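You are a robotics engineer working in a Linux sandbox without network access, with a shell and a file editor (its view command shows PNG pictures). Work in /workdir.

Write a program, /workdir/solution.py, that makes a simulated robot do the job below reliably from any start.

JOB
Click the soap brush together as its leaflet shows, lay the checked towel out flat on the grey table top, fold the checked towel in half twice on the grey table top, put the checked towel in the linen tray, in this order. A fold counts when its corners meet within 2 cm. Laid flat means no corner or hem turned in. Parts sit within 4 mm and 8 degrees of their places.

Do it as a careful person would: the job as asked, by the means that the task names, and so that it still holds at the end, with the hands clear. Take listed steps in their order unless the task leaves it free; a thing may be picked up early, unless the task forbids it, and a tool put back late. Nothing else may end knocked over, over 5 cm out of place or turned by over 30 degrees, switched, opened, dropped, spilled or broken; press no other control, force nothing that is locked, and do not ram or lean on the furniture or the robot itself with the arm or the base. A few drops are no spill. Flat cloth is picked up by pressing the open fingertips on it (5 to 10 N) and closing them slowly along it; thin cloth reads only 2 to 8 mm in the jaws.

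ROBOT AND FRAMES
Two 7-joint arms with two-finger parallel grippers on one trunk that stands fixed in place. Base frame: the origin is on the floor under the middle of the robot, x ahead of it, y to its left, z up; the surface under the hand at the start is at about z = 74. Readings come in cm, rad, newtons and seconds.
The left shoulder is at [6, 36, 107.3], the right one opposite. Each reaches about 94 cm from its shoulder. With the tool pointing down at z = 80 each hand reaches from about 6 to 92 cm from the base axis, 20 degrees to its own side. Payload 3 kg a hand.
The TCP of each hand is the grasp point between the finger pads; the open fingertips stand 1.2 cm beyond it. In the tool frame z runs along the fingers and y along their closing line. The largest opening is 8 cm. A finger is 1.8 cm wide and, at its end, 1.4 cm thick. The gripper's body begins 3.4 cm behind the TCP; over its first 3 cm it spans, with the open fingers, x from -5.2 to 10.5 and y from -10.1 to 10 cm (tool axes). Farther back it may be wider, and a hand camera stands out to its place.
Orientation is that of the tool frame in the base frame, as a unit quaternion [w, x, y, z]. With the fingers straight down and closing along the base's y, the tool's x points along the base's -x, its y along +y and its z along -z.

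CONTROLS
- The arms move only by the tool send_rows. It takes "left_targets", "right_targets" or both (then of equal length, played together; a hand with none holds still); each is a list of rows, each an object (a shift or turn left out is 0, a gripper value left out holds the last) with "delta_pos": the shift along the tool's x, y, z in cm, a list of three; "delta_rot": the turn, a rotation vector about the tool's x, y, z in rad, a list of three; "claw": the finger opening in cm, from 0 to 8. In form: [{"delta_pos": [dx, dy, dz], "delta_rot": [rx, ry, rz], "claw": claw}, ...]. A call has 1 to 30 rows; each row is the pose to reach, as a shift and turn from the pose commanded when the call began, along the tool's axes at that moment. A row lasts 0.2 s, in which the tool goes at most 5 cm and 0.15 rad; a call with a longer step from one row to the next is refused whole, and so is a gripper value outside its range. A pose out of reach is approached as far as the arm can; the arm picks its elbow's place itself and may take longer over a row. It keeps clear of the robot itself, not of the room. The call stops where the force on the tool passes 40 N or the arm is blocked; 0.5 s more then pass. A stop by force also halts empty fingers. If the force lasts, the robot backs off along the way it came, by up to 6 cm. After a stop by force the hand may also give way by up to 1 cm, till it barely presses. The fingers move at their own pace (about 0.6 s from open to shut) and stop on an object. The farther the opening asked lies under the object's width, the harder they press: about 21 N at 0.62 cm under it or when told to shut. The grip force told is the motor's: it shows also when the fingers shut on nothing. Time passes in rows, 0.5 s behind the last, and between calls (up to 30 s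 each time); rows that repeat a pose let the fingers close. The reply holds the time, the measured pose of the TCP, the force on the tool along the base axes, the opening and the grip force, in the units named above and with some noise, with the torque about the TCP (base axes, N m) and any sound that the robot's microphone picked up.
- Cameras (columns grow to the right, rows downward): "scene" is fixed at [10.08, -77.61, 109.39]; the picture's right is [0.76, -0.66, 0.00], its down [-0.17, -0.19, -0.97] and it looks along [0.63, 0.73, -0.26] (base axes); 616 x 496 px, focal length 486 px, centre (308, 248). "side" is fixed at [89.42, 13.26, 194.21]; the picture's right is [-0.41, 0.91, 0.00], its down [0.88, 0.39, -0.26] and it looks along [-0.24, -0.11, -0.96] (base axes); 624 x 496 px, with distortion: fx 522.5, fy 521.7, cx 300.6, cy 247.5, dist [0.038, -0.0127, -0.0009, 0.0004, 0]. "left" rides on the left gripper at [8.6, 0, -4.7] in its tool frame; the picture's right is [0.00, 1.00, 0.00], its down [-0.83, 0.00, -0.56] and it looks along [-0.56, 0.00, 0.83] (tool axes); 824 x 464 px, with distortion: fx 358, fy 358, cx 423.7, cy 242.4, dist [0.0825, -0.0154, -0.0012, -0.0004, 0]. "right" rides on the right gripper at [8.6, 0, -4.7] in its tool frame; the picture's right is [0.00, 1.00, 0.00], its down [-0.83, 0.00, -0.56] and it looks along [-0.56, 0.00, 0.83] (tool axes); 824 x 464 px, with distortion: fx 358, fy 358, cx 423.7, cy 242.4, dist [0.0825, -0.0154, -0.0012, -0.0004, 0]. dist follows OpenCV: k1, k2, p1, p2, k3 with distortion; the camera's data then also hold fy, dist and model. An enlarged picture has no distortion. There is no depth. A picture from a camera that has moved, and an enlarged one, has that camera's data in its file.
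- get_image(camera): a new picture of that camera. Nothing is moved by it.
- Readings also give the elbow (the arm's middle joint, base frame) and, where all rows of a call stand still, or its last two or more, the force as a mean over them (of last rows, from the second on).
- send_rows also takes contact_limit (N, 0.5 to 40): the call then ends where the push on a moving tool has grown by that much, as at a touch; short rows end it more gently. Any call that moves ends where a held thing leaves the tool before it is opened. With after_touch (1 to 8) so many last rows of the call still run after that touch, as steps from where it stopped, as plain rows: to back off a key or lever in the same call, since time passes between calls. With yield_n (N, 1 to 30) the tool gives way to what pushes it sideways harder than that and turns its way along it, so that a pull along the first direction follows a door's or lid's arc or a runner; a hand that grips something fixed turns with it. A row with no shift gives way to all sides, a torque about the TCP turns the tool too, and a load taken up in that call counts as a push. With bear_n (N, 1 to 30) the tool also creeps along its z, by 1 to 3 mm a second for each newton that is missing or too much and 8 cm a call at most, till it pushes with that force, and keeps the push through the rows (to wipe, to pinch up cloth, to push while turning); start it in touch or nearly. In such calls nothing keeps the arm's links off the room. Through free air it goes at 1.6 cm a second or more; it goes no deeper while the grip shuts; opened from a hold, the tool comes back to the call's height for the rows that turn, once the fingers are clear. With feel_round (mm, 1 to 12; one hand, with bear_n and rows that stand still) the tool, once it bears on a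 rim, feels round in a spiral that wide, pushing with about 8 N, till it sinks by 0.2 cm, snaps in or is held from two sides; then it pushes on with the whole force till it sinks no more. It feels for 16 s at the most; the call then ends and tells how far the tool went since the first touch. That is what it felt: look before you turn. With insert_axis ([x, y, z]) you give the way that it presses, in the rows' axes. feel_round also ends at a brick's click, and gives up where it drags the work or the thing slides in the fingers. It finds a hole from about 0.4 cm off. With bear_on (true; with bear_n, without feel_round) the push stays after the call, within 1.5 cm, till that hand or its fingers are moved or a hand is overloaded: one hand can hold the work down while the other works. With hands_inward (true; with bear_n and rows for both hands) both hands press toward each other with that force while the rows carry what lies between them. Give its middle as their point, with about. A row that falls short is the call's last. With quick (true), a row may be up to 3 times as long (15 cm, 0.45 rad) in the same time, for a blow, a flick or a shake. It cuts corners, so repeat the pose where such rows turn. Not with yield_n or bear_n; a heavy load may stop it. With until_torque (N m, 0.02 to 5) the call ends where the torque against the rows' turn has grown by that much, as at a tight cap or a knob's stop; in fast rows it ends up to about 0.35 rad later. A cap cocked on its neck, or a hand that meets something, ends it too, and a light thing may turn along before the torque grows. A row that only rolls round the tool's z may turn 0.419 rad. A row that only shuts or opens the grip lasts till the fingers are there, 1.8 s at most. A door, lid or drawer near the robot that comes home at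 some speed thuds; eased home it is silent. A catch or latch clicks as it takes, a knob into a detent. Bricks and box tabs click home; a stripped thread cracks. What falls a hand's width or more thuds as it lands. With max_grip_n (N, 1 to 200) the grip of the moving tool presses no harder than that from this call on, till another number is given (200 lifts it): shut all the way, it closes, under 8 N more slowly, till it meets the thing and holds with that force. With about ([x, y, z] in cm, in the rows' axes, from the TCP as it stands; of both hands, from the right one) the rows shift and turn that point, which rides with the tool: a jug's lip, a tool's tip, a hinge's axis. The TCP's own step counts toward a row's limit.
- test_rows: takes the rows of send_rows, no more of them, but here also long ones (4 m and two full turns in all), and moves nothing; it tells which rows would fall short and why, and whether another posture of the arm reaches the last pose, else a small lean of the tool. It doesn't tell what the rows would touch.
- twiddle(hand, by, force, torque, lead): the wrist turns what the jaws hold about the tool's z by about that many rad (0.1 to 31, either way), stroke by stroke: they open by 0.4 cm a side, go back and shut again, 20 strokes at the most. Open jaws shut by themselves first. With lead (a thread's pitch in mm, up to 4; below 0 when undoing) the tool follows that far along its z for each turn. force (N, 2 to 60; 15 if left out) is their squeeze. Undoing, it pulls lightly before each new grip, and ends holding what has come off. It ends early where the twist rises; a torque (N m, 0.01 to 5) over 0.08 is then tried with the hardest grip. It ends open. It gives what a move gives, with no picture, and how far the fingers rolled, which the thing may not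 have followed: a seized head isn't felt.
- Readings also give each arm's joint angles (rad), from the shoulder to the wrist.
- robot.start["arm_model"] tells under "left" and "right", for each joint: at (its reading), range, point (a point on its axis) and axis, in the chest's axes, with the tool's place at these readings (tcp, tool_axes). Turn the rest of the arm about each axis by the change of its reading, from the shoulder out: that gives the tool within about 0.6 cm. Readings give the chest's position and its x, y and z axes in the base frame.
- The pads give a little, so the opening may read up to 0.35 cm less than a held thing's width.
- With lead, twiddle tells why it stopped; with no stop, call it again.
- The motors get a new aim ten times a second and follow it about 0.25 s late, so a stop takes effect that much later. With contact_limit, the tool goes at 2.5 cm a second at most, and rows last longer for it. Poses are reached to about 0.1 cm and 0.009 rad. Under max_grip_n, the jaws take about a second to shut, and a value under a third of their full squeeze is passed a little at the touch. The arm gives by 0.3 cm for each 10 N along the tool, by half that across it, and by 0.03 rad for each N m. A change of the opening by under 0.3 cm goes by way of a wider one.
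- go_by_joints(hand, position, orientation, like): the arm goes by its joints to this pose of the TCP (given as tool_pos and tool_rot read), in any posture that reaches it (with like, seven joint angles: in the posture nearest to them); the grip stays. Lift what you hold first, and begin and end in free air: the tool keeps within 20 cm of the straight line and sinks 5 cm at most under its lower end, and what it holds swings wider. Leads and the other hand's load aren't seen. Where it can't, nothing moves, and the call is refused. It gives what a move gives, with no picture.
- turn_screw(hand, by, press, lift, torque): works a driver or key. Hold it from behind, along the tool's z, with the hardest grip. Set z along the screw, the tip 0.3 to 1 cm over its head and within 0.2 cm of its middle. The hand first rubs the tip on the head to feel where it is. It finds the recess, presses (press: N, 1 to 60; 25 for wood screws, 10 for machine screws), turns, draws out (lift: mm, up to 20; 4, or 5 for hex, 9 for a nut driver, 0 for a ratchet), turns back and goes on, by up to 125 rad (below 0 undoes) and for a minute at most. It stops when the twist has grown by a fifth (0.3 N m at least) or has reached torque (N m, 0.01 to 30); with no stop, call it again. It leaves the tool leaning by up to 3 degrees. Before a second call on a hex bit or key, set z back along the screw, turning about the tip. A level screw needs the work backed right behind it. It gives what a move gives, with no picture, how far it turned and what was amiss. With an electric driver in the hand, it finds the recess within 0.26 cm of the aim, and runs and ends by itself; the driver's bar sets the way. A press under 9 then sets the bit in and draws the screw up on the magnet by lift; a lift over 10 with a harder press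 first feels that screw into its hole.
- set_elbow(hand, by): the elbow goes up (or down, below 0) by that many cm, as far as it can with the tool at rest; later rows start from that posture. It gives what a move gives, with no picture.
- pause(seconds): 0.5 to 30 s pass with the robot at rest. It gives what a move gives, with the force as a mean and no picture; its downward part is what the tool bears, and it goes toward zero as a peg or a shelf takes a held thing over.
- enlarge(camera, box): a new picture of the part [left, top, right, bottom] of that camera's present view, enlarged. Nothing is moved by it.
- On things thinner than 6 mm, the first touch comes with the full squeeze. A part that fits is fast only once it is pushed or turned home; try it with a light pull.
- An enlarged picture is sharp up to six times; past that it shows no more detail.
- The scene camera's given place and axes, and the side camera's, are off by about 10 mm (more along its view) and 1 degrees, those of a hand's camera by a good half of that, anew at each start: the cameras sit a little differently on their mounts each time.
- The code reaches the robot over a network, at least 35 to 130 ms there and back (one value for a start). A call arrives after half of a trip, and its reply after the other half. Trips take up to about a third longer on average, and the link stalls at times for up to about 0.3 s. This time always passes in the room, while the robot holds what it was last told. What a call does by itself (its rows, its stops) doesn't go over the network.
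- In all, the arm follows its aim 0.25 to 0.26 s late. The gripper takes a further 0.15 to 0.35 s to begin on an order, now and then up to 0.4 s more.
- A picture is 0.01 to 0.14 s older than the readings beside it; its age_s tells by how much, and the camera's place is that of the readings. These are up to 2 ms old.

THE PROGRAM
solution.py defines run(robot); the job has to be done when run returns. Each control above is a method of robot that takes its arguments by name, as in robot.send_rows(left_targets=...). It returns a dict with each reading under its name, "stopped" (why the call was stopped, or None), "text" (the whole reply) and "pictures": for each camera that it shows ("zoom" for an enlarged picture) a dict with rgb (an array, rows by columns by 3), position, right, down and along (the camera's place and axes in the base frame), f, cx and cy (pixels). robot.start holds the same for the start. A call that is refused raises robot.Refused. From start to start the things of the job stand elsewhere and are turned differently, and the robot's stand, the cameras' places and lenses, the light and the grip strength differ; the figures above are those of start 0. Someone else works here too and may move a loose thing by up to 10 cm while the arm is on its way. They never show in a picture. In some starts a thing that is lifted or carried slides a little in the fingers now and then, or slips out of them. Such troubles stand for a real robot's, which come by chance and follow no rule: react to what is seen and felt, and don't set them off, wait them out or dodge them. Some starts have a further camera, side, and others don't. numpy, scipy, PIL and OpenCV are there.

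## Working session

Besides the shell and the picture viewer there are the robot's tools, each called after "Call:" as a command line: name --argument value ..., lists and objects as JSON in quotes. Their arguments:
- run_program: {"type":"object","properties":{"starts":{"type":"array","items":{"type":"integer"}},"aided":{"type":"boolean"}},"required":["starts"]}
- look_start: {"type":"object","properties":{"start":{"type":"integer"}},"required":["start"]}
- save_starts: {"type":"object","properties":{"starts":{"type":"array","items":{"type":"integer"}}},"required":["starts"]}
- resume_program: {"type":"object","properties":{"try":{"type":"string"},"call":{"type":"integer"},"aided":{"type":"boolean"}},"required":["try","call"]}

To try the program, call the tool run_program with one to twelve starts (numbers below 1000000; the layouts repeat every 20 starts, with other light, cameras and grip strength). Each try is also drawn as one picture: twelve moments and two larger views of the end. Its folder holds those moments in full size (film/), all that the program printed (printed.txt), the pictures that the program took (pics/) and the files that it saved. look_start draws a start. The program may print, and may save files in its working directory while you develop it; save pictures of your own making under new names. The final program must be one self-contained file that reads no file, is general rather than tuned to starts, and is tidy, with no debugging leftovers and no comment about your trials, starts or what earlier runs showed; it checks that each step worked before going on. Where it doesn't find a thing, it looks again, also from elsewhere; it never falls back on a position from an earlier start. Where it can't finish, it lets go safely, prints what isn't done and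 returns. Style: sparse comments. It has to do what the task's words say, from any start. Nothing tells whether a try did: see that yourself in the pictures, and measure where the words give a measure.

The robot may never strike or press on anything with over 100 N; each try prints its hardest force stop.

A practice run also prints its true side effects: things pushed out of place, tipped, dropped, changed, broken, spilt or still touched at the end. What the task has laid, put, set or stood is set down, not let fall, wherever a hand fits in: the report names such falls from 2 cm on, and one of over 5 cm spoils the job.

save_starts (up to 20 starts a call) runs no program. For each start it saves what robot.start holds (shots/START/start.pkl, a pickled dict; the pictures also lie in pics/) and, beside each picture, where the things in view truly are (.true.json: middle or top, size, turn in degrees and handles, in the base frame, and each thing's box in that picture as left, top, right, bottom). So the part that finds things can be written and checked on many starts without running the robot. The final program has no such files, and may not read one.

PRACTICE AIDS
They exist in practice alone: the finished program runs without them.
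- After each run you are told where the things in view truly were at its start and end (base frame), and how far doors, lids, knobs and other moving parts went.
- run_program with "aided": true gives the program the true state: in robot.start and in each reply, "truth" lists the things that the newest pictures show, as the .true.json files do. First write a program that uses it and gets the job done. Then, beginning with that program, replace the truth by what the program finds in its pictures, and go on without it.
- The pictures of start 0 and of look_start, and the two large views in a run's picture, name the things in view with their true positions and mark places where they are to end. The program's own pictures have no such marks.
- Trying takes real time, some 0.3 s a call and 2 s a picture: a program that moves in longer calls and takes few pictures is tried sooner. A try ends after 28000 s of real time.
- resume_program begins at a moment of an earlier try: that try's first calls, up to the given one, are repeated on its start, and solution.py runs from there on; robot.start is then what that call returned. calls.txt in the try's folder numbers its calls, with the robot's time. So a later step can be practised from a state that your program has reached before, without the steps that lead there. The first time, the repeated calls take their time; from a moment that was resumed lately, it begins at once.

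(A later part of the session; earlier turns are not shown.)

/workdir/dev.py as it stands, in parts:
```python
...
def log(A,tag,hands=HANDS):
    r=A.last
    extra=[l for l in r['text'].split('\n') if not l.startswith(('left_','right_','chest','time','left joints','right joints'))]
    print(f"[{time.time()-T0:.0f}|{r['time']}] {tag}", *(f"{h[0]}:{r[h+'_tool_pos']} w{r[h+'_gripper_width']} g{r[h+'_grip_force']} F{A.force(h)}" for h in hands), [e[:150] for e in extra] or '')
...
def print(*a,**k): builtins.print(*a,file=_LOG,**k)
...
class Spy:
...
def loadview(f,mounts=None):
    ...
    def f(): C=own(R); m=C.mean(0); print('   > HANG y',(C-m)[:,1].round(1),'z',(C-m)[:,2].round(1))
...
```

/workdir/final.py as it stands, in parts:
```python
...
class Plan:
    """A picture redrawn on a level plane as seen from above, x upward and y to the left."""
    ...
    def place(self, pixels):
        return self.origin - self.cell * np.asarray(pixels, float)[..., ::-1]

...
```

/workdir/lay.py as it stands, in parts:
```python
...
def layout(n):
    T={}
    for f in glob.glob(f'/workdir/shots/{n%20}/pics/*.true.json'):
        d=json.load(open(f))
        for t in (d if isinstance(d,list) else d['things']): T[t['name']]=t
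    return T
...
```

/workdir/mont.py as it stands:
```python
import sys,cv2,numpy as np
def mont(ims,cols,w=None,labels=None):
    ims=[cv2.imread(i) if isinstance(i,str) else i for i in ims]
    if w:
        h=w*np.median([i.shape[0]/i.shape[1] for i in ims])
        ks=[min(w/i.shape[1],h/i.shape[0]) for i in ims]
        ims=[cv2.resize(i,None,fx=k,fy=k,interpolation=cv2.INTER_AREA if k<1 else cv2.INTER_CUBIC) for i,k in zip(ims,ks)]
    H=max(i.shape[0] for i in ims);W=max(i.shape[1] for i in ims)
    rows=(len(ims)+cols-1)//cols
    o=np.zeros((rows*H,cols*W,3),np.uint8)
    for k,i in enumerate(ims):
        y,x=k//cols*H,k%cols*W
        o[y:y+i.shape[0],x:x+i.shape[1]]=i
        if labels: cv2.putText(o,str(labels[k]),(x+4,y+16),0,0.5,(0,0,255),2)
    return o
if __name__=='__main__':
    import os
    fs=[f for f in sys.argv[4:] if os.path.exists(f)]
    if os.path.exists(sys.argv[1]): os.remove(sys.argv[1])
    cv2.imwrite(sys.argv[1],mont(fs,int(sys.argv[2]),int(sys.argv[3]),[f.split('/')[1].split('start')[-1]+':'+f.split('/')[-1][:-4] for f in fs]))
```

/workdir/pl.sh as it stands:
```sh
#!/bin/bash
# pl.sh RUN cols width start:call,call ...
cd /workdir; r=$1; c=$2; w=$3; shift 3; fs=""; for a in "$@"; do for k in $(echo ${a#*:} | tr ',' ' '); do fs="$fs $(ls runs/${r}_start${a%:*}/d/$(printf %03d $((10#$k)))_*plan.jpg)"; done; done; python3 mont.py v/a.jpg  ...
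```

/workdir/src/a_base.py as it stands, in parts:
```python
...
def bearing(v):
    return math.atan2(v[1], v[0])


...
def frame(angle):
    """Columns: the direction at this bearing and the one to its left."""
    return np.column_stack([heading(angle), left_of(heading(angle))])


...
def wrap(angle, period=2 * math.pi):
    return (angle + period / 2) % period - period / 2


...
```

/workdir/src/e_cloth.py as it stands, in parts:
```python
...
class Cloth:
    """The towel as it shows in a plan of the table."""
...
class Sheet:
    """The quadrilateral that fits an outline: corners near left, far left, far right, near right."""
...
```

```bash
cd /workdir && ./pl.sh 172 3 520 132:144,147,150,156,159,162 138:141,144,147; grep -E "^1(39|4[0-9]|5[0-3]) " runs/172_start132/log.txt | cut -c1-170; grep -A1 -E "^14[0-9] " runs/172_start132/log.txt | grep truth; python3 -c "
import pickle
for n in (132,138): print(pickle.load(open(f'/workdir/cache/site{n}.pkl','rb')))"; grep "RES room" runs/172_start13[28]/log.txt
```

```text
140 [353|211.7] trail<unravel r:[53.4,-2.0,117.8] w0.28 g17 F[-1,0,0]
141 [357|213.2] draw_out<trail r:[65.0,-7.7,108.7] w0.28 g17 F[1,1,1]
142 [365|217.2] peek<draw_out l:[42.2,21.5,107.1] w8.02 g0 F[0,0,-1]
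143 [373|220.0] unwind<peek l:[42.3,21.5,107.0] w8.02 g0 F[0,0,0] r:[65.0,-7.7,108.6] w0.28 g17 F[0,-1,-1]
145 [377|221.2] draw_out<trail r:[65.1,-7.6,115.6] w0.28 g17 F[0,0,-1]
146 [379|222.2] peek<draw_out l:[42.3,21.5,107.0] w8.02 g0 F[0,0,0]
148 [384|223.5] draw_out<trail r:[65.2,-7.6,123.6] w0.28 g17 F[1,-1,-1]
149 [387|224.5] peek<draw_out l:[42.2,21.4,107.1] w8.02 g0 F[-1,1,-1]
151 [401|229.6] trail<unravel l:[54.0,44.6,104.0] w8.02 g0 F[0,0,1] r:[39.9,8.5,134.1] w0.28 g17 F[0,1,-1]
153 [412|233.1] trail<unravel r:[53.3,-1.9,117.6] w0.28 g17 F[1,0,0]
     truth ([[60.3,6.8,81.5],[65.7,-8.0,109.6],[47.8,-5.1,74.1],[52.8,2.7,74.1]],0.17)
     truth ([[61.9,2.3,86.7],[65.9,-7.9,116.6],[53.8,-9.1,74.1],[58.2,-1.4,74.1]],0.13)
     truth ([[66.5,-1.1,94.3],[65.9,-7.8,124.6],[60.5,-14.9,80.5],[71.0,-3.2,74.1]],0.11)
{'front': np.float64(32.1), 'left': np.float64(38.0), 'tray': (array([ 51.5, -40. ]), np.float64(0.13962634015954636)), 'leaflet': (array([72.75030504,  6.7435559 ]), np.float64(4.440892098500626e-16)), 'rest': (array([60.954422 , 30.9129734]), -0.5095925063303723), 'dish': (array([50.74099105, 33.43157152]), np.float64(4.25), np.float64(9.9))}
{'front': np.float64(42.099999999999994), 'left': np.float64(32.900000000000006), 'tray': (array([ 73.5, -49.5]), np.float64(0.03490658503988659)), 'leaflet': (array([81.83902361,  1.87975579]), np.float64(-0.03999999999999959)), 'rest': (array([71.42504883, 26.29260254]), 0.4557733141731988), 'dish': (array([60.6950502 , 28.06907918]), np.float64(4.25), np.float64(9.9))}
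runs/172_start132/log.txt:RES room [51. -2.]
runs/172_start138/log.txt:RES room [ 61. -12.]
```

View /workdir/v/a.jpg

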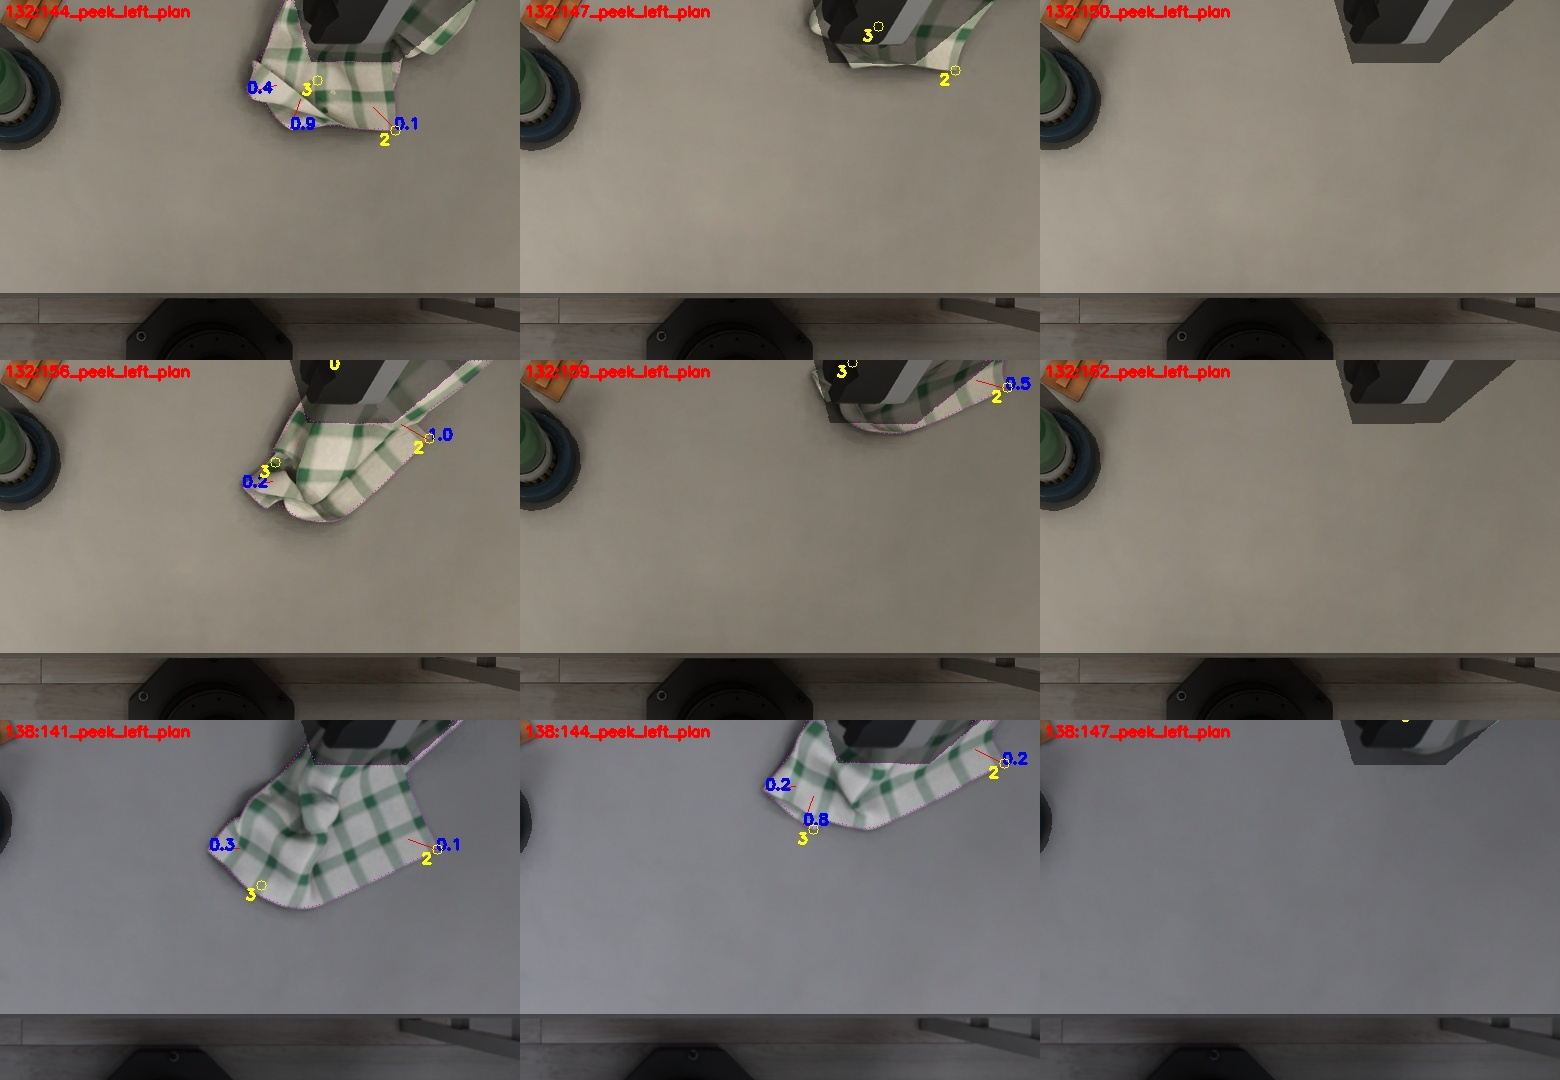

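```bash
cd /workdir && cat chir.py; python3 chir.py 140 | grep -v "^17[0-2]" | cut -c1-175 | grep -E "start[0-9]+ [+-]"; cat exp3.py exp4.py
```

```text
import glob,re,sys,numpy as np,ast
lo=int(sys.argv[1])
for d in sorted(glob.glob('runs/*')):
    n=int(d.split('/')[1][:3])
    if n<lo: continue
    try: L=open(d+'/log.txt').read().split('\n')
    except: continue
    C=None; ch=None; pairs=''; pin=[]
    for l in L:
        if l.startswith('     truth'):
            C=np.array(ast.literal_eval(l.split('truth')[1].strip())[0])
        if 'pinched' in l: pin.append(l.split('pinched')[1].strip())
        if l.startswith('STAGE 0') and C is not None:
            a,b=C[1]-C[0],C[3]-C[0]; ch='+' if a[0]*b[1]-a[1]*b[0]>0 else '-'
        if l.startswith('STAGE') and 'PAIRS' in l: pairs=l.split('PAIRS')[1]; pin=[]
        if l.startswith('STAGE') and 'SPREAD' in l and pairs:
            print(d[5:],ch,re.sub(r' +',' ',pairs+' | '+','.join(pin)+' | '+l.split('SPREAD')[1]+' '+' '.join(re.findall(r'[LW]\[.*?\]|b\d\.\d',l)))); pairs=''
151_start107 +  L01 [-0.1 -0.3] [-0.2 -0.1] | l 0.26,r 0.5 | 1.3 x[-0.2 -0.1 0.2 0. ] y[-0.4 -0.4 0.6 0.3] L[24.3 23.4] W[17.5 16.8] b0.5
158_start114 -  L23 [ 0.1 -0.2] [-0.4 -0.2] | l 0.28,r 0.41 | 2.3 x[-0.2 -0.1 1.1 -0.7] y[-0.2 -0.3 1. -0.4] L[24.2 23.6] W[18.1 16.9] b1.2
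158_start119 -  L23 [-0.1 0.5] [-0.3 0.4] | l 0.26,r 0.45 | 3.9 x[ 0.2 1.7 -0.2 -1.6] y[ 0.5 0.6 0.3 -1.5] L[24.1 23.8] W[17.1 16.8] b1.3
164_start123 -  L23 [-0.2 -0.1] [-0.3 -0.1] | l 0.26,r 0.45 | 2.5 x[-0.2 -0.6 1.3 -0.6] y[ 0.1 -0.3 0.9 -0.6] L[24.1 24.2] W[17.7 16.8] b1.1
164_start124 +  L01 [-0.1 0. ] [-0.1 0. ] | l 0.26,r 0.46 | 1.5 x[ 0.7 0.6 -0.7 -0.5] y[ 0.2 -0.1 -0.2 0. ] L[23.8 24.1] W[16.7 16.8] b0.4
164_start125 +  L01 [ 0.4 -1.3] [-0.2 -0.1] | l 0.27,r 0.37 | 1.4 x[-0.1 0.9 -0.4 -0.4] y[-0.3 0. 0.1 0.1] L[24. 23.6] W[17. 16.9] b0.5
164_start126 -  L23 [-0.2 0.2] [-0.4 -0.2] | l 0.28,r 0.44 | 6.7 x[ 3.1 0.9 -3.3 -0.6] y[-0.2 0.1 1.8 -1.6] L[22.3 20.8] W[14.7 14.9] b4.0
164_start127 -  L23 [-0.1 0.2] [-0.4 0. ] | l 0.27,r 0.46 | 2.5 x[-0.3 -0.5 1.3 -0.5] y[ 0.1 -0.3 1. -0.7] L[24.1 24.2] W[17.8 16.8] b1.1
164_start128 +  L23 [ 0.1 -0.3] [ 0.1 -0.4] | l 0.28,r 0.44 | 1.4 x[-0.3 -0.8 0.6 0.4] y[ 0.1 -0.1 0. -0.1] L[24.3 24.2] W[16.8 16.8] b0.6
164_start128 -  L23 [-0.4 1.4] [1.2 1.6] | l 0.27,r 0.22 | 2.7 x[-1.5 -0.6 1. 1.1] y[-0.4 -0.4 0.4 0.4] L[24. 24.6] W[17.2 16.3] b1.2
164_start131 -  L23 [0. 0.] [-0.4 0.2] | l 0.24,r 0.4 | 3.8 x[ 2. 1.4 -1.6 -1.8] y[-0.1 0.9 -0.2 -0.7] L[14.2 17.6] W[16.6 15. ] b2.6
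def across(R,T,strip,twist=0.0,tilt1=0.4,pitch=0.0,opening=4.0,low=1.5,path=((-8,7),(7,6),(19,4)),slack=0.8,pics=True):
    A=T.arms; self=T
    def shots(tag):
        if pics: sidepic(R,(A.pos('left')+A.pos('right'))/2-[0,0,min(10,A.pos('left')[2]-76)],17); T.eyes.look('left')
        else: own(R)
        layers()
    def pair(middle,height,share,back=0.0):
        poses,swing={},-share*math.pi/2
        for hand,tilt,yaw in (("left",TILT+(tilt1-TILT)*share,-math.pi/2-twist*swing),("right",0.3,math.pi)):
            rotation=turn([0,back,0])@turn(swing*UP)@turn([0,-SIDE[hand]*tilt,0])@down(yaw)
            place=middle-SIDE[hand]*span/2*heading(swing)
            poses[hand]=at(place,TABLE+height)-TIP*rotation[:,2],rotation
        return poses
    taken=self.take_middle(strip)
    span,brink=self.span()-slack,np.array([self.site.brink,max(taken[1],-3)])
    self.carry(pair(taken+[1,0],7,0),pair(taken+[2,0],27,0),speed=13)
    self.carry(*(pair(taken+k*(brink-[8,0]-taken),27,k) for k in (0.25,0.5,0.75,1)),hold=3); shots('hang')
    self.carry(*(pair(brink+[run,0],height,1,pitch*(run>0)) for run,height in (*path,(25.5,low))),speed=13); shots('laid')
    self.release(HANDS,opening)
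    self.arms.move(*({h:self.arms.pos(h)+[0,out*SIDE[h],up] for h in HANDS} for out,up in ((3,0.5),(8,12))),speed=12)
    return look(T,'b')
def redraw(R,T,strip,variants):
    A=T.arms
    def pair(middle,height,share,slant=TILT):
        poses,swing={},-share*math.pi/2
        for hand,tilt,yaw in (("left",slant,-math.pi/2),("right",0.3,math.pi)):
            point=at(middle-SIDE[hand]*span/2*heading(swing),TABLE+height)
            rotation=turn(swing*UP)@turn([0,-SIDE[hand]*tilt,0])@down(yaw)
            rotation=A.leaned(hand,point+TIP*UP,rotation,1.5)[1]
            poses[hand]=point-TIP*rotation[:,2],rotation
        return poses
    C=np.array(TR['checked towel']['own_corners']); left=[0,1] if C[0,1]>C[2,1] else [3,2]; right=[3-k for k in left]
    o=int(C[1,2]+C[2,2]>C[0,2]+C[3,2]); order=[left[o],left[1-o],right[1-o],right[o]]
    taken=T.take_middle(strip); full=T.span(); span=full-0.5; brink=np.array([T.site.brink,max(taken[1],-3)])
    T.carry(pair(taken+[1,0],7,0),pair(taken,26,0),speed=13)
    T.carry(*(pair(taken+k*(brink-[7,0]-taken),26,k) for k in (0.25,0.5,0.75,1)),hold=3)
    for i,(slack,tilt,high,speed) in enumerate(variants):
        span=full-slack
        if i: T.carry(pair(brink+[10,0],28,1),pair(brink+[-7,0],28,1),hold=3)
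        T.carry(pair(brink+[-7,0],high+1,1),speed=15)
        T.carry(pair(brink+[7,0],high,1,tilt),pair(brink+[25-0.4*high,0],high,1,tilt),speed=speed)
        C=own(R)[order]; m=C.mean(0)
        print('   > V',slack,tilt,high,speed,'x',(C-m)[:,0].round(1),'y',(C-m)[:,1].round(1),round(max(dist(a,b) for a in C for b in C),1))
    T.carry(pair(brink+[25,0],1.5,1,0.4),speed=13); T.release(HANDS)
    A.move(*({h:A.pos(h)+[0,out*SIDE[h],up] for h in HANDS} for out,up in ((3,0.5),(8,12))),speed=12)
def fold2(R,T,strip,off=-1.4,depth=2.0,opening=4.5,side=0.0,yaw=0.0,pics=False,probe=()):
    A=T.arms; self=T
    C=np.array(TR['checked towel']['own_corners']); left=[0,1] if C[0,1]>C[2,1] else [3,2]; right=[3-k for k in left]
    o=int(C[1,2]+C[2,2]>C[0,2]+C[3,2]); order=[left[o],left[1-o],right[1-o],right[o]]
    def show(tag):
        C=own(R)[order]; m=C.mean(0)
        print('   >',tag,'x',(C-m)[:,0].round(1),'y',(C-m)[:,1].round(1),'z',(C-m)[:,2].round(1),round(max(dist(a,b) for a in C for b in C),1))
        if tag in('up','hang'): sidepic(R,A.pos('left')-[0,0,3],8)
    def pair(middle,height,share,slant=TILT,roll=0.0,slope=0.0,ease=0.0):
        poses,swing={},-share*math.pi/2
        for hand,tilt,yw in (("left",slant,-math.pi/2+roll),("right",0.3,math.pi+yaw)):
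            point=at(middle-SIDE[hand]*(span-ease)/2*math.cos(slope)*heading(swing),TABLE+height+SIDE[hand]*span/2*math.sin(slope))
            rotation=turn(swing*UP)@turn([0,-SIDE[hand]*tilt,0])@down(yw)
            rotation=A.leaned(hand,point+TIP*UP,rotation,1.5)[1]
            poses[hand]=point-TIP*rotation[:,2],rotation
        return poses
    width,rotation=dist(strip.edge(1),strip.edge(-1)),turn([0,0.3,0])@down(math.pi+yaw)
    strip=self.jut(strip,width)
    crease,ahead=strip.edge(1),left_of(unit(strip.corners[2]-strip.corners[1]))
    brink=crease-ahead*(crease[0]-self.site.brink)/ahead[0]
    position=at(crease-depth*ahead+[0,side],TABLE+0.3)-TIP*rotation[:,2]
    self.arms.go("right",(position+[4,-18,14],rotation))
    self.take_jutting("left",brink[1]+off,TWO_PLIES)
    self.pinch({"right":(position,rotation,0,opening)},clear=2.5); show('pinched')
    taken=(brink+crease)/2; span=T.span()-0.8; brink=np.array([T.site.brink,max(taken[1],-3)])
    T.carry(pair(taken+[1,0],7,0),pair(taken,26,0),speed=13,hold=3); show('up')
    if probe:
        far=np.array([58,0.]); T.carry(*(pair(taken+k*(far-taken),28,k) for k in (0.25,0.5,0.75,1)),hold=3); show('turned')
        for p in probe: T.carry(pair(far,28,1,*p),hold=4); show(p)
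        return
    T.carry(*(pair(taken+k*(brink-[7,0]-taken),26,k) for k in (0.25,0.5,0.75,1)),hold=3); show('hang')
    path=(-7,9,TILT),(7,8.5,1.1),(22,8.5,1.1),(24.5,1.5,0.4)
    T.carry(*(pair(brink+[run,0],height,1,slant) for run,height,slant in path[:2]),speed=13); show('half')
    T.carry(*(pair(brink+[run,0],height,1,slant) for run,height,slant in path[2:]),speed=13); show('laid')
    T.release(HANDS)
    A.move(*({h:A.pos(h)+[0,out*SIDE[h],up] for h in HANDS} for out,up in ((3,0.5),(8,12))),speed=12)
```

```bash
cd /workdir && cat > tm.py <<'E'
import glob,re,sys,numpy as np,ast
for run in sys.argv[1:]:
  for d in sorted(glob.glob(f'runs/{run}_*')):
    L=open(d+'/log.txt').read().split('\n'); C=None; out=None
    for l in L:
        if l.startswith('     truth'): C=np.array(ast.literal_eval(l.split('truth')[1].strip())[0])
        if '> hang ' in l and C is not None:
            top=C[C[:,2].argmax()]; o=C[:,2].argsort()
            out=f"{d[5:]} {l[10:]} low {(C[o[0]]-top).round(0)} 2nd {(C[o[1]]-top).round(0)} 3rd {(C[o[2]]-top).round(0)}" if float(l.split()[-1])>50 else None
        elif out and '> corner' in l: out+=' |'+l[11:]
        elif out and ('missed' in l or 'pinched' in l): print(re.sub(' +',' ',out.replace('.]',']').replace('. ',' ')),'=>',l[5:]); out=None
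E
python3 tm.py 172 | cut -c1-190
```

```text
172_start132 r 55.45 low [ 4 3 -55] 2nd [ -6 -6 -44] 3rd [ 0 7 -30] | [15 1] -1.3 0.36 | None None None | None None None => missed
172_start132 r 55.45 low [ 4 4 -55] 2nd [ -4 -8 -44] 3rd [ -0 7 -30] | [11 2] -1.4 0.2 | [ 21 -23] 1.3 0.55 | None None None => missed
172_start132 r 55.45 low [ 3 4 -55] 2nd [ -3 -8 -44] 3rd [ 0 7 -31] | [12 2] -1.4 0.34 | None None None | None None None => missed
172_start132 r 55.45 low [ 3 4 -55] 2nd [ -3 -8 -44] 3rd [ 0 7 -30] | [13 2] -1.5 0.3 | [ 21 -23] 1.2 0.59 | None None None => missed
172_start132 r 55.45 low [ 3 4 -55] 2nd [ -5 -7 -44] 3rd [ -1 7 -31] | [12 2] -1.4 0.25 | [ 21 -23] 1.3 0.59 | None None None => missed
172_start132 r 55.45 low [ 3 4 -55] 2nd [ -3 -8 -44] 3rd [ 0 7 -31] | [12 2] -1.5 0.44 | None None None | None None None => missed
172_start132 r 55.45 low [ 1 7 -58] 2nd [ -0 -7 -46] 3rd [ -2 -6 -32] | [2 7] -1.1 0.5 => pinched l 0.3
172_start134 r 55.45 low [ -3 5 -57] 2nd [ 4 2 -47] 3rd [ 2 -4 -29] | [1 3] -0.4 0.46 => pinched l 0.19
172_start134 l 55.3 low [ 2 6 -58] 2nd [ -1 0 -46] 3rd [ 6 -6 -31] | [ 2 10] 0.5 0.22 => pinched r 0.18
172_start136 r 53.2 low [ 1 -2 -58] 2nd [ 2 -2 -46] 3rd [-11 7 -31] | [-1 -2] -0.3 0.28 => pinched l 0.23
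172_start138 r 55.45 low [ 5 7 -50] 2nd [ -9 -2 -41] 3rd [ 9 0 -24] | [11 5] -1.5 0.27 | [17 1] -1.5 0.18 | None None None => missed
172_start138 r 55.45 low [ 3 6 -50] 2nd [ 0 -6 -41] 3rd [ 8 2 -24] | [11 4] -1.6 0.17 | [17 0] -1.5 0.06 | None None None => missed
172_start138 r 55.45 low [ 2 6 -50] 2nd [ 1 -6 -41] 3rd [ 8 1 -24] | [10 5] -1.5 0.3 | [18 0] -1.5 0.24 | None None None => missed
172_start138 r 55.45 low [ 2 6 -51] 2nd [ 1 -6 -41] 3rd [ 8 1 -25] | [10 5] -1.4 0.23 | [19 0] -1.5 0.36 | None None None => missed
172_start138 r 55.45 low [ 2 6 -51] 2nd [ 2 -5 -41] 3rd [ 8 1 -25] | [10 5] -1.4 0.36 | [18 0] -1.5 0.38 | None None None => missed
172_start138 r 55.45 low [ 2 6 -51] 2nd [ 2 -5 -41] 3rd [ 7 1 -25] | [10 5] -1.4 0.29 | [19 0] -1.6 0.24 | None None None => missed
172_start138 r 55.45 low [ 4 6 -55] 2nd [ -0 -2 -46] 3rd [ 2 2 -31] | [10 1] -0.2 0.78 => pinched l 0.23
172_start138 r 51.55 low [ 9 2 -48] 2nd [ -0 -6 -32] 3rd [ 10 -2 -32] | [ 6 -2] -0.2 0.33 => pinched l 0.35
172_start139 l 53.95 low [ -6 -2 -46] 2nd [ -4 -2 -32] 3rd [ 2 6 -28] | [-1 3] 0.6 0.16 => pinched r 0.2
172_start139 r 55.45 low [ 2 6 -58] 2nd [ -6 0 -46] 3rd [ 2 -4 -31] | [0 3] -0.1 0.65 => pinched l 0.25
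172_start140 r 55.45 low [ -9 10 -55] 2nd [ 5 1 -47] 3rd [ -7 -10 -27] | [5 3] -0.2 0.14 => pinched l 0.18
172_start142 l 50.05 low [ -2 -3 -49] 2nd [ 5 5 -47] 3rd [-7 6 -7] | [ 3 11] -0.1 0.46 => pinched r 0.26
172_start142 l 50.5 low [ 2 1 -45] 2nd [ 4 -3 -42] 3rd [ -1 -2 -10] | [ 5 -4] 1.0 0.22 => pinched r 0.19
172_start142 r 55.45 low [ 0 -2 -57] 2nd [ 3 6 -45] 3rd [ 0 -4 -32] | [-4 -6] -0.6 0.2 => pinched l 0.17
172_start142 r 55.45 low [ -3 4 -54] 2nd [ 2 1 -41] 3rd [ 6 0 -33] | [3 2] -0.8 0.28 => pinched l 0.19
172_start142 l 55.45 low [ -2 -4 -58] 2nd [ -6 4 -46] 3rd [ 2 4 -32] | [ 2 -6] 0.5 0.27 => pinched r 0.18
172_start143 r 55.45 low [ -5 10 -54] 2nd [ -1 -2 -47] 3rd [ 3 -3 -30] | [4 4] -0.9 0.84 => pinched l 0.19
172_start143 r 55.45 low [ -5 6 -58] 2nd [ 8 8 -45] 3rd [ -6 -3 -33] | [-1 2] -1.3 0.9 | [ 5 -6] -0.1 0.23 => pinched l 0.18
172_start143 l 55.45 low [ 2 -1 -58] 2nd [ 3 -5 -47] 3rd [ 0 -1 -32] | [-0 -2] 0.8 0.19 => pinched r 0.21
172_start145 r 55.45 low [ 1 6 -55] 2nd [-12 -1 -43] 3rd [ -6 5 -30] | [ 3 -1] -0.1 0.52 => pinched l 0.28
172_start145 r 55.45 low [ -1 8 -58] 2nd [ 9 3 -46] 3rd [ -1 -3 -33] | [0 4] -0.8 0.82 => pinched l 0.22
172_start145 l 55.45 low [ 9 1 -57] 2nd [ -1 1 -45] 3rd [ 2 4 -32] | [ 9 -6] 1.1 0.1 => pinched r 0.27
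172_start145 l 55.45 low [ 2 -6 -57] 2nd [ 1 3 -46] 3rd [ -3 0 -31] | [ 7 -7] 1.1 0.56 => pinched r 0.27
172_start147 r 55.45 low [ -6 3 -57] 2nd [ 6 -10 -46] 3rd [ -8 1 -30] | [0 2] -0.3 0.15 => pinched l 0.18
172_start147 r 55.45 low [ -3 9 -56] 2nd [ -1 -5 -44] 3rd [ 6 -5 -33] | [3 6] -1.1 0.11 => pinched l 0.23
172_start150 l 55.45 low [ -3 1 -57] 2nd [ -1 5 -47] 3rd [ 0 -5 -30] | [1 4] -0.1 0.28 => pinched r 0.26
172_start150 l 55.45 low [ 1 1 -58] 2nd [ -5 -5 -46] 3rd [ -6 4 -32] | [-2 7] 0.2 0.82 => pinched r 0.17
172_start151 r 55.45 low [ -6 3 -57] 2nd [ 4 -3 -47] 3rd [ -8 0 -28] | [3 4] -0.4 0.14 => pinched l 0.19
172_start151 r 55.3 low [ -6 0 -58] 2nd [ 7 6 -47] 3rd [ -2 -6 -30] | [11 -5] -1.5 0.94 | [ 6 -10] -0.7 0.2 => pinched l 0.17
```

```bash
cd /workdir && grep -h "SPREAD" runs/172_start{136,140,147}/log.txt runs/164_start{124,125,128}/log.txt runs/151_start107/log.txt | cut -c1-200; grep -l "RES TRAY" runs/1[4-7]*/log.txt | tr '\n' ' '; ./pl.sh 172 3 520 136:250,267 147:297,312 140:249,264
```

```text
STAGE 2 @250 mid[-3.  0.] L[24.  24.2] W[17.1 17.2] r0.4 b0.6 a0.266 open 0.26 SPREAD 2.1 x[-0.1 -0.4 -0.6  1. ] y[ 0.4  0.1 -0.9  0.4]
STAGE -1 @267 mid[  6. -39.] L[24.1 24.2] W[16.9 16.7] r0.8 b1.0 a0.262 open 0.26 SPREAD 1.7 x[ 0.3 -0.2 -0.7  0.6] y[ 0.3  0.2 -0.9  0.2]
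STAGE 2 @249 mid[-4. -8.] L[23.6 23.6] W[17.4 17. ] r0.8 b0.8 a0.261 open 0.26 SPREAD 2.2 x[ 0.3 -0.2 -0.9  0.7] y[ 0.7  0.4 -1.1  0.1]
STAGE -1 @264 mid[ 13. -38.] L[24.  24.2] W[17.2 16.7] r0.8 b1.0 a0.264 open 0.26 SPREAD 2.9 x[ 0.8 -0.1 -1.1  0.3] y[ 0.3  0.4 -0.9  0.2]
STAGE 2 @297 mid[-4. -7.] L[23.9 23.8] W[17.3 17. ] r0.5 b0.7 a0.262 open 0.26 SPREAD 1.4 x[-0.3 -0.1 -0.4  0.7] y[ 0.4  0.2 -0.8  0.1]
STAGE 2 @312 mid[  3. -38.] L[23.9 23.9] W[16.6 17. ] r0.6 b0.8 a0.258 open 0.26 SPREAD 1.2 x[ 0.1 -0.  -0.2  0.1] y[ 0.4  0.2 -0.8  0.1]
STAGE 2 @214 mid[-3.  3.] L[23.8 24.1] W[16.7 16.8] r0.5 b0.4 a0.258 open 0.26 SPREAD 1.5 x[ 0.7  0.6 -0.7 -0.5] y[ 0.2 -0.1 -0.2  0. ]
STAGE 2 @229 mid[ 14. -39.] L[24.2 24.2] W[16.8 16.6] r0.6 b0.7 a0.260 open 0.26 SPREAD 1.2 x[ 0.6  0.5 -0.6 -0.4] y[-0.  -0.  -0.   0.1]
STAGE 2 @378 mid[-4.  2.] L[24.  23.6] W[17.  16.9] r0.6 b0.5 a0.258 open 0.26 SPREAD 1.4 x[-0.1  0.9 -0.4 -0.4] y[-0.3  0.   0.1  0.1]
STAGE 2 @230 mid[-3.  3.] L[24.3 24.2] W[16.8 16.8] r0.4 b0.6 a0.262 open 0.26 SPREAD 1.4 x[-0.3 -0.8  0.6  0.4] y[ 0.1 -0.1  0.  -0.1]
STAGE 2 @245 mid[  4. -38.] L[24.1 24. ] W[16.6 16.7] r0.5 b0.6 a0.257 open 0.26 SPREAD 1.0 x[-0.1 -0.5  0.5  0. ] y[-0.  -0.1  0.1  0.1]
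STAGE -1 @363 mid[-5.  2.] L[24.  24.6] W[17.2 16.3] r1.0 b1.2 a0.261 open 0.26 SPREAD 2.7 x[-1.5 -0.6  1.   1.1] y[-0.4 -0.4  0.4  0.4]
STAGE 2 @306 mid[-5.  0.] L[24.3 23.4] W[17.5 16.8] r0.4 b0.5 a0.262 open 0.25 SPREAD 1.3 x[-0.2 -0.1  0.2  0. ] y[-0.4 -0.4  0.6  0.3]
STAGE 2 @320 mid[  2. -39.] L[23.6 23.9] W[16.6 16.8] r0.6 b0.7 a0.255 open 0.25 SPREAD 1.0 x[-0.  -0.   0.1 -0. ] y[-0.3 -0.2  0.2  0.2]
runs/151_start107/log.txt runs/164_start123/log.txt runs/164_start124/log.txt runs/164_start128/log.txt 
```

View /workdir/v/a.jpg

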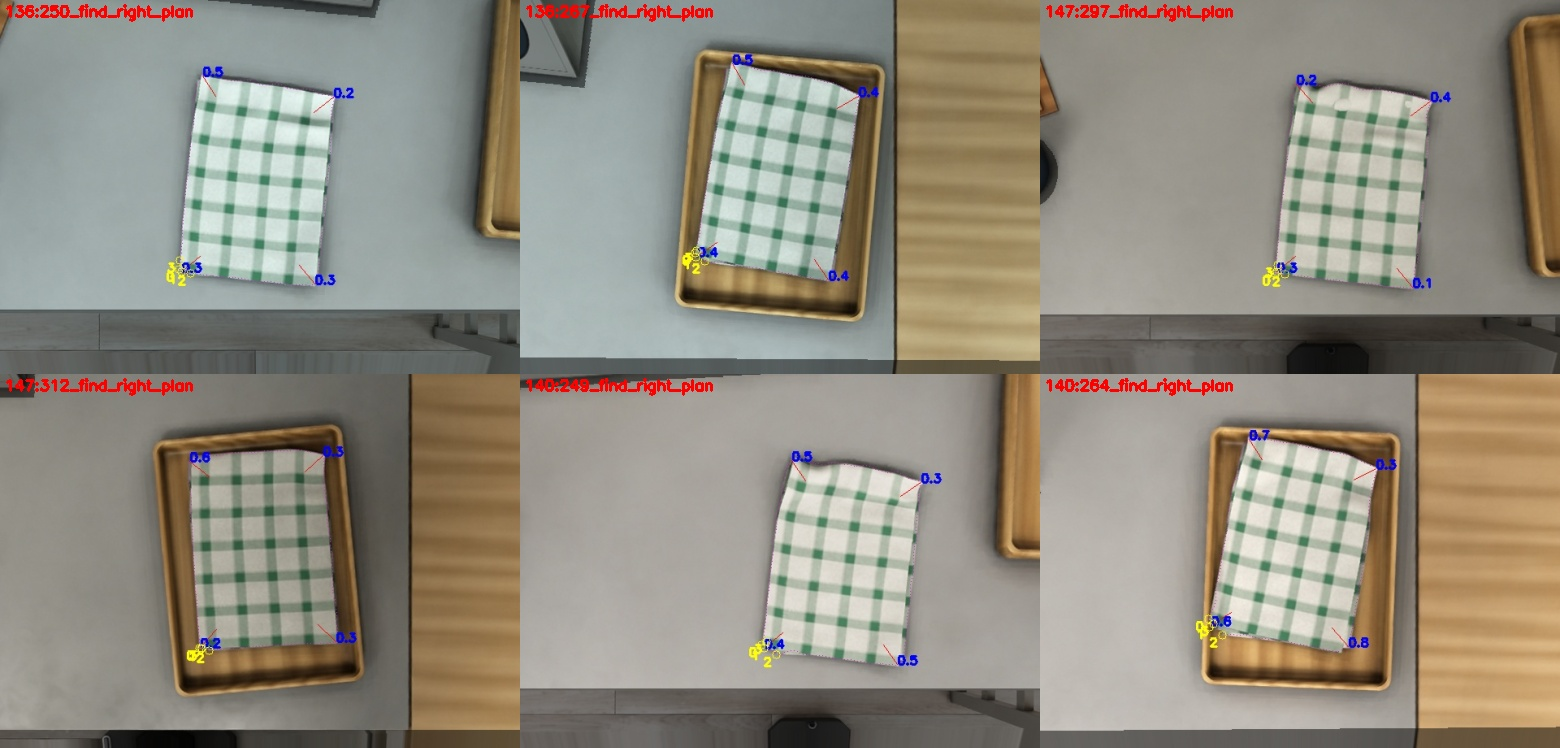

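```bash
cd /workdir && cat > tr.py <<'E'
exec(open('/workdir/dev.py').read())
class P: pass
for d in sorted(glob.glob('runs/*')):
    if int(d[5:8])<int(sys.argv[1]): continue
    try: L=open(d+'/log.txt').read().split('\n')
    except: continue
    n=int(d.split('start')[1]); prev=None
    for l in L:
        if l.startswith('STAGE') and 'SPREAD' in l:
            c=int(re.findall(r'@(\d+)',l)[0]); f=glob.glob(f'{d}/d/{c:03d}_*right.png')[0]
            v=loadview(f,pickle.load(open(f'cache/m{n}.pkl','rb'))); z=np.load(f[:-4]+'_plan.npz')
            p=Plan.__new__(Plan); p.rgb,p.seen,p.origin,p.cell,p.z=z['rgb'],z['seen'],z['origin'],float(z['cell']),float(z['z'])
            H,W=p.seen.shape; p.xy=p.place(np.dstack(np.meshgrid(np.arange(W),np.arange(H)))); s=Sheet(Cloth(p).outline)
            import lay; t=lay.layout(n)['linen tray']; m=np.array(t.get('top',t.get('centre'))[:2]); a=wrap(math.radians(t['yaw']+90),math.pi)
            loc=(s.middle-m)@frame(a); ang=math.degrees(wrap(bearing(s.left)-a,math.pi))
            if abs(loc[1])<8: print(d[5:],'from',prev,'to',loc.round(1),round(ang,1),l.split('SPREAD')[1][:4],t['size'])
            prev=(loc.round(1),round(ang,1))
E
python3 tr.py 150; grep -n "TRAY_HALF\|TRAY_FLOOR" src/c_site.py src/a_base.py | head -4
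```

```text
151_start107 from (array([-2.4, 38.7]), -4.6) to [ 1.  -1.4] 4.8  1.0 [22.5, 30.5, 2.8]
164_start123 from (array([-8.6, 39.2]), -7.7) to [ 1.5 -0.5] -1.6  2.3 [22.5, 30.5, 2.8]
164_start124 from (array([-23.7,  38.8]), 11.4) to [1.6 0. ] -4.9  1.2 [22.5, 30.5, 2.8]
164_start127 from (array([-1.9, 40.4]), -11.9) to [ 0.4 -1.6] 7.3  2.4 [22.5, 30.5, 2.8]
164_start128 from (array([-0.9, 41.5]), -2.6) to [ 1.1 -0.4] -2.3  1.0 [22.5, 30.5, 2.8]
172_start136 from (array([-11. ,  38.3]), -0.7) to [1.8 0.3] -4.1  1.7 [21.3, 29.3]
172_start140 from (array([-16.3,  29.9]), -4.2) to [2.2 0.8] -7.1  2.9 [21.3, 29.3]
172_start147 from (array([-2.2, 31.7]), -10.9) to [ 1.5 -0.4] -0.8  1.2 [22.5, 30.5, 2.8]
src/c_site.py:3:TRAY_HALF, TRAY_RIM, TRAY_FLOOR = np.array([15.25, 11.25]), 2.8, 0.6
src/c_site.py:35:        for name, box, half, top in (("tray", self.tray, TRAY_HALF, TRAY_RIM), ("rest", self.rest, REST_HALF, REST_HEIGHT)):
```

```bash
cd /workdir && ./pl.sh 172 3 520 147:185,192,199 142:245,322 138:288; grep -B6 -A1 "LOST" runs/172_start151/log.txt | cut -c1-260; cat dr.py | head -30
```

```text
314 [1098|583.8] peek<draw_out l:[57.2,25.0,107.0] w7.96 g0 F[0,0,0]
     truth ([[57.8,2.3,74.1],[80.1,2.6,74.2],[80.6,-4.9,116.0],[74.1,-9.8,85.0]],0.17)
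     sheet mid [68.19 -3.73] L[23.   21.03] W[7.61 7.97] rag 3.9 blunt [1.6 2.4 6.6 0.4] area 105
   > corner [  6. -10.] -0.7 0.2
316 [1105|585.5] trail<unravel r:[73.6,-10.6,95.5] w0.18 g17 F[0,0,0]
317 [1111|587.7] touch<drag l:[60.5,5.4,91.4] w5.16 g0 F[0,0,0] left hand out of reach, approached as far as the arm can: row 7 (row 7: the arm would meet the other arm; shor [0.4,0.5,0.1,1.8,-0.0,0.9,0.3]
   > LOST the hand fell short of its aim
318 [1122|591.9] let_go<stow l:[52.2,70.1,111.8] w0.72 g0 F[1,-1,-1] r:[73.4,-10.5,103.4] w0.18 g17 F[1,0,0]
import glob,re,sys,json
import numpy as np
for d in sorted(glob.glob(f'runs/{sys.argv[1]}_*'),key=lambda d:int(d.split('start')[1])):
    J={'l':[],'r':[]}; prev=''
    for l in open(d+'/log.txt'):
        js=re.findall(r'\[(?:-?\d\.\d,){6}-?\d\.\d\]',l); hs=re.findall(r' ([lr]):\[',l)
        for h,j in zip(hs,js): J[h].append(json.loads(j))
        if l.startswith('RES layout'): print(l.strip())
        elif l.startswith('RES'):
            print('  ',l.strip()[4:],*(f"{h}: j1 {abs(np.array(J[h])[:,0]).max()} j2 {np.array(J[h])[:,1].min()} j3 {abs(np.array(J[h])[:,2]).max()} j4 {np.array(J[h])[:,3].max()} j5 {abs(np.array(J[h])[:,4]).max()} j6 {np.array(J[h])[:,5].max()}" for h in 'lr')); J={'l':[],'r':[]}
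            if 'LOST' in l: print('      ',prev.strip()[:400])
        elif 'Error' in l: print(l)
        if js: prev=l
```

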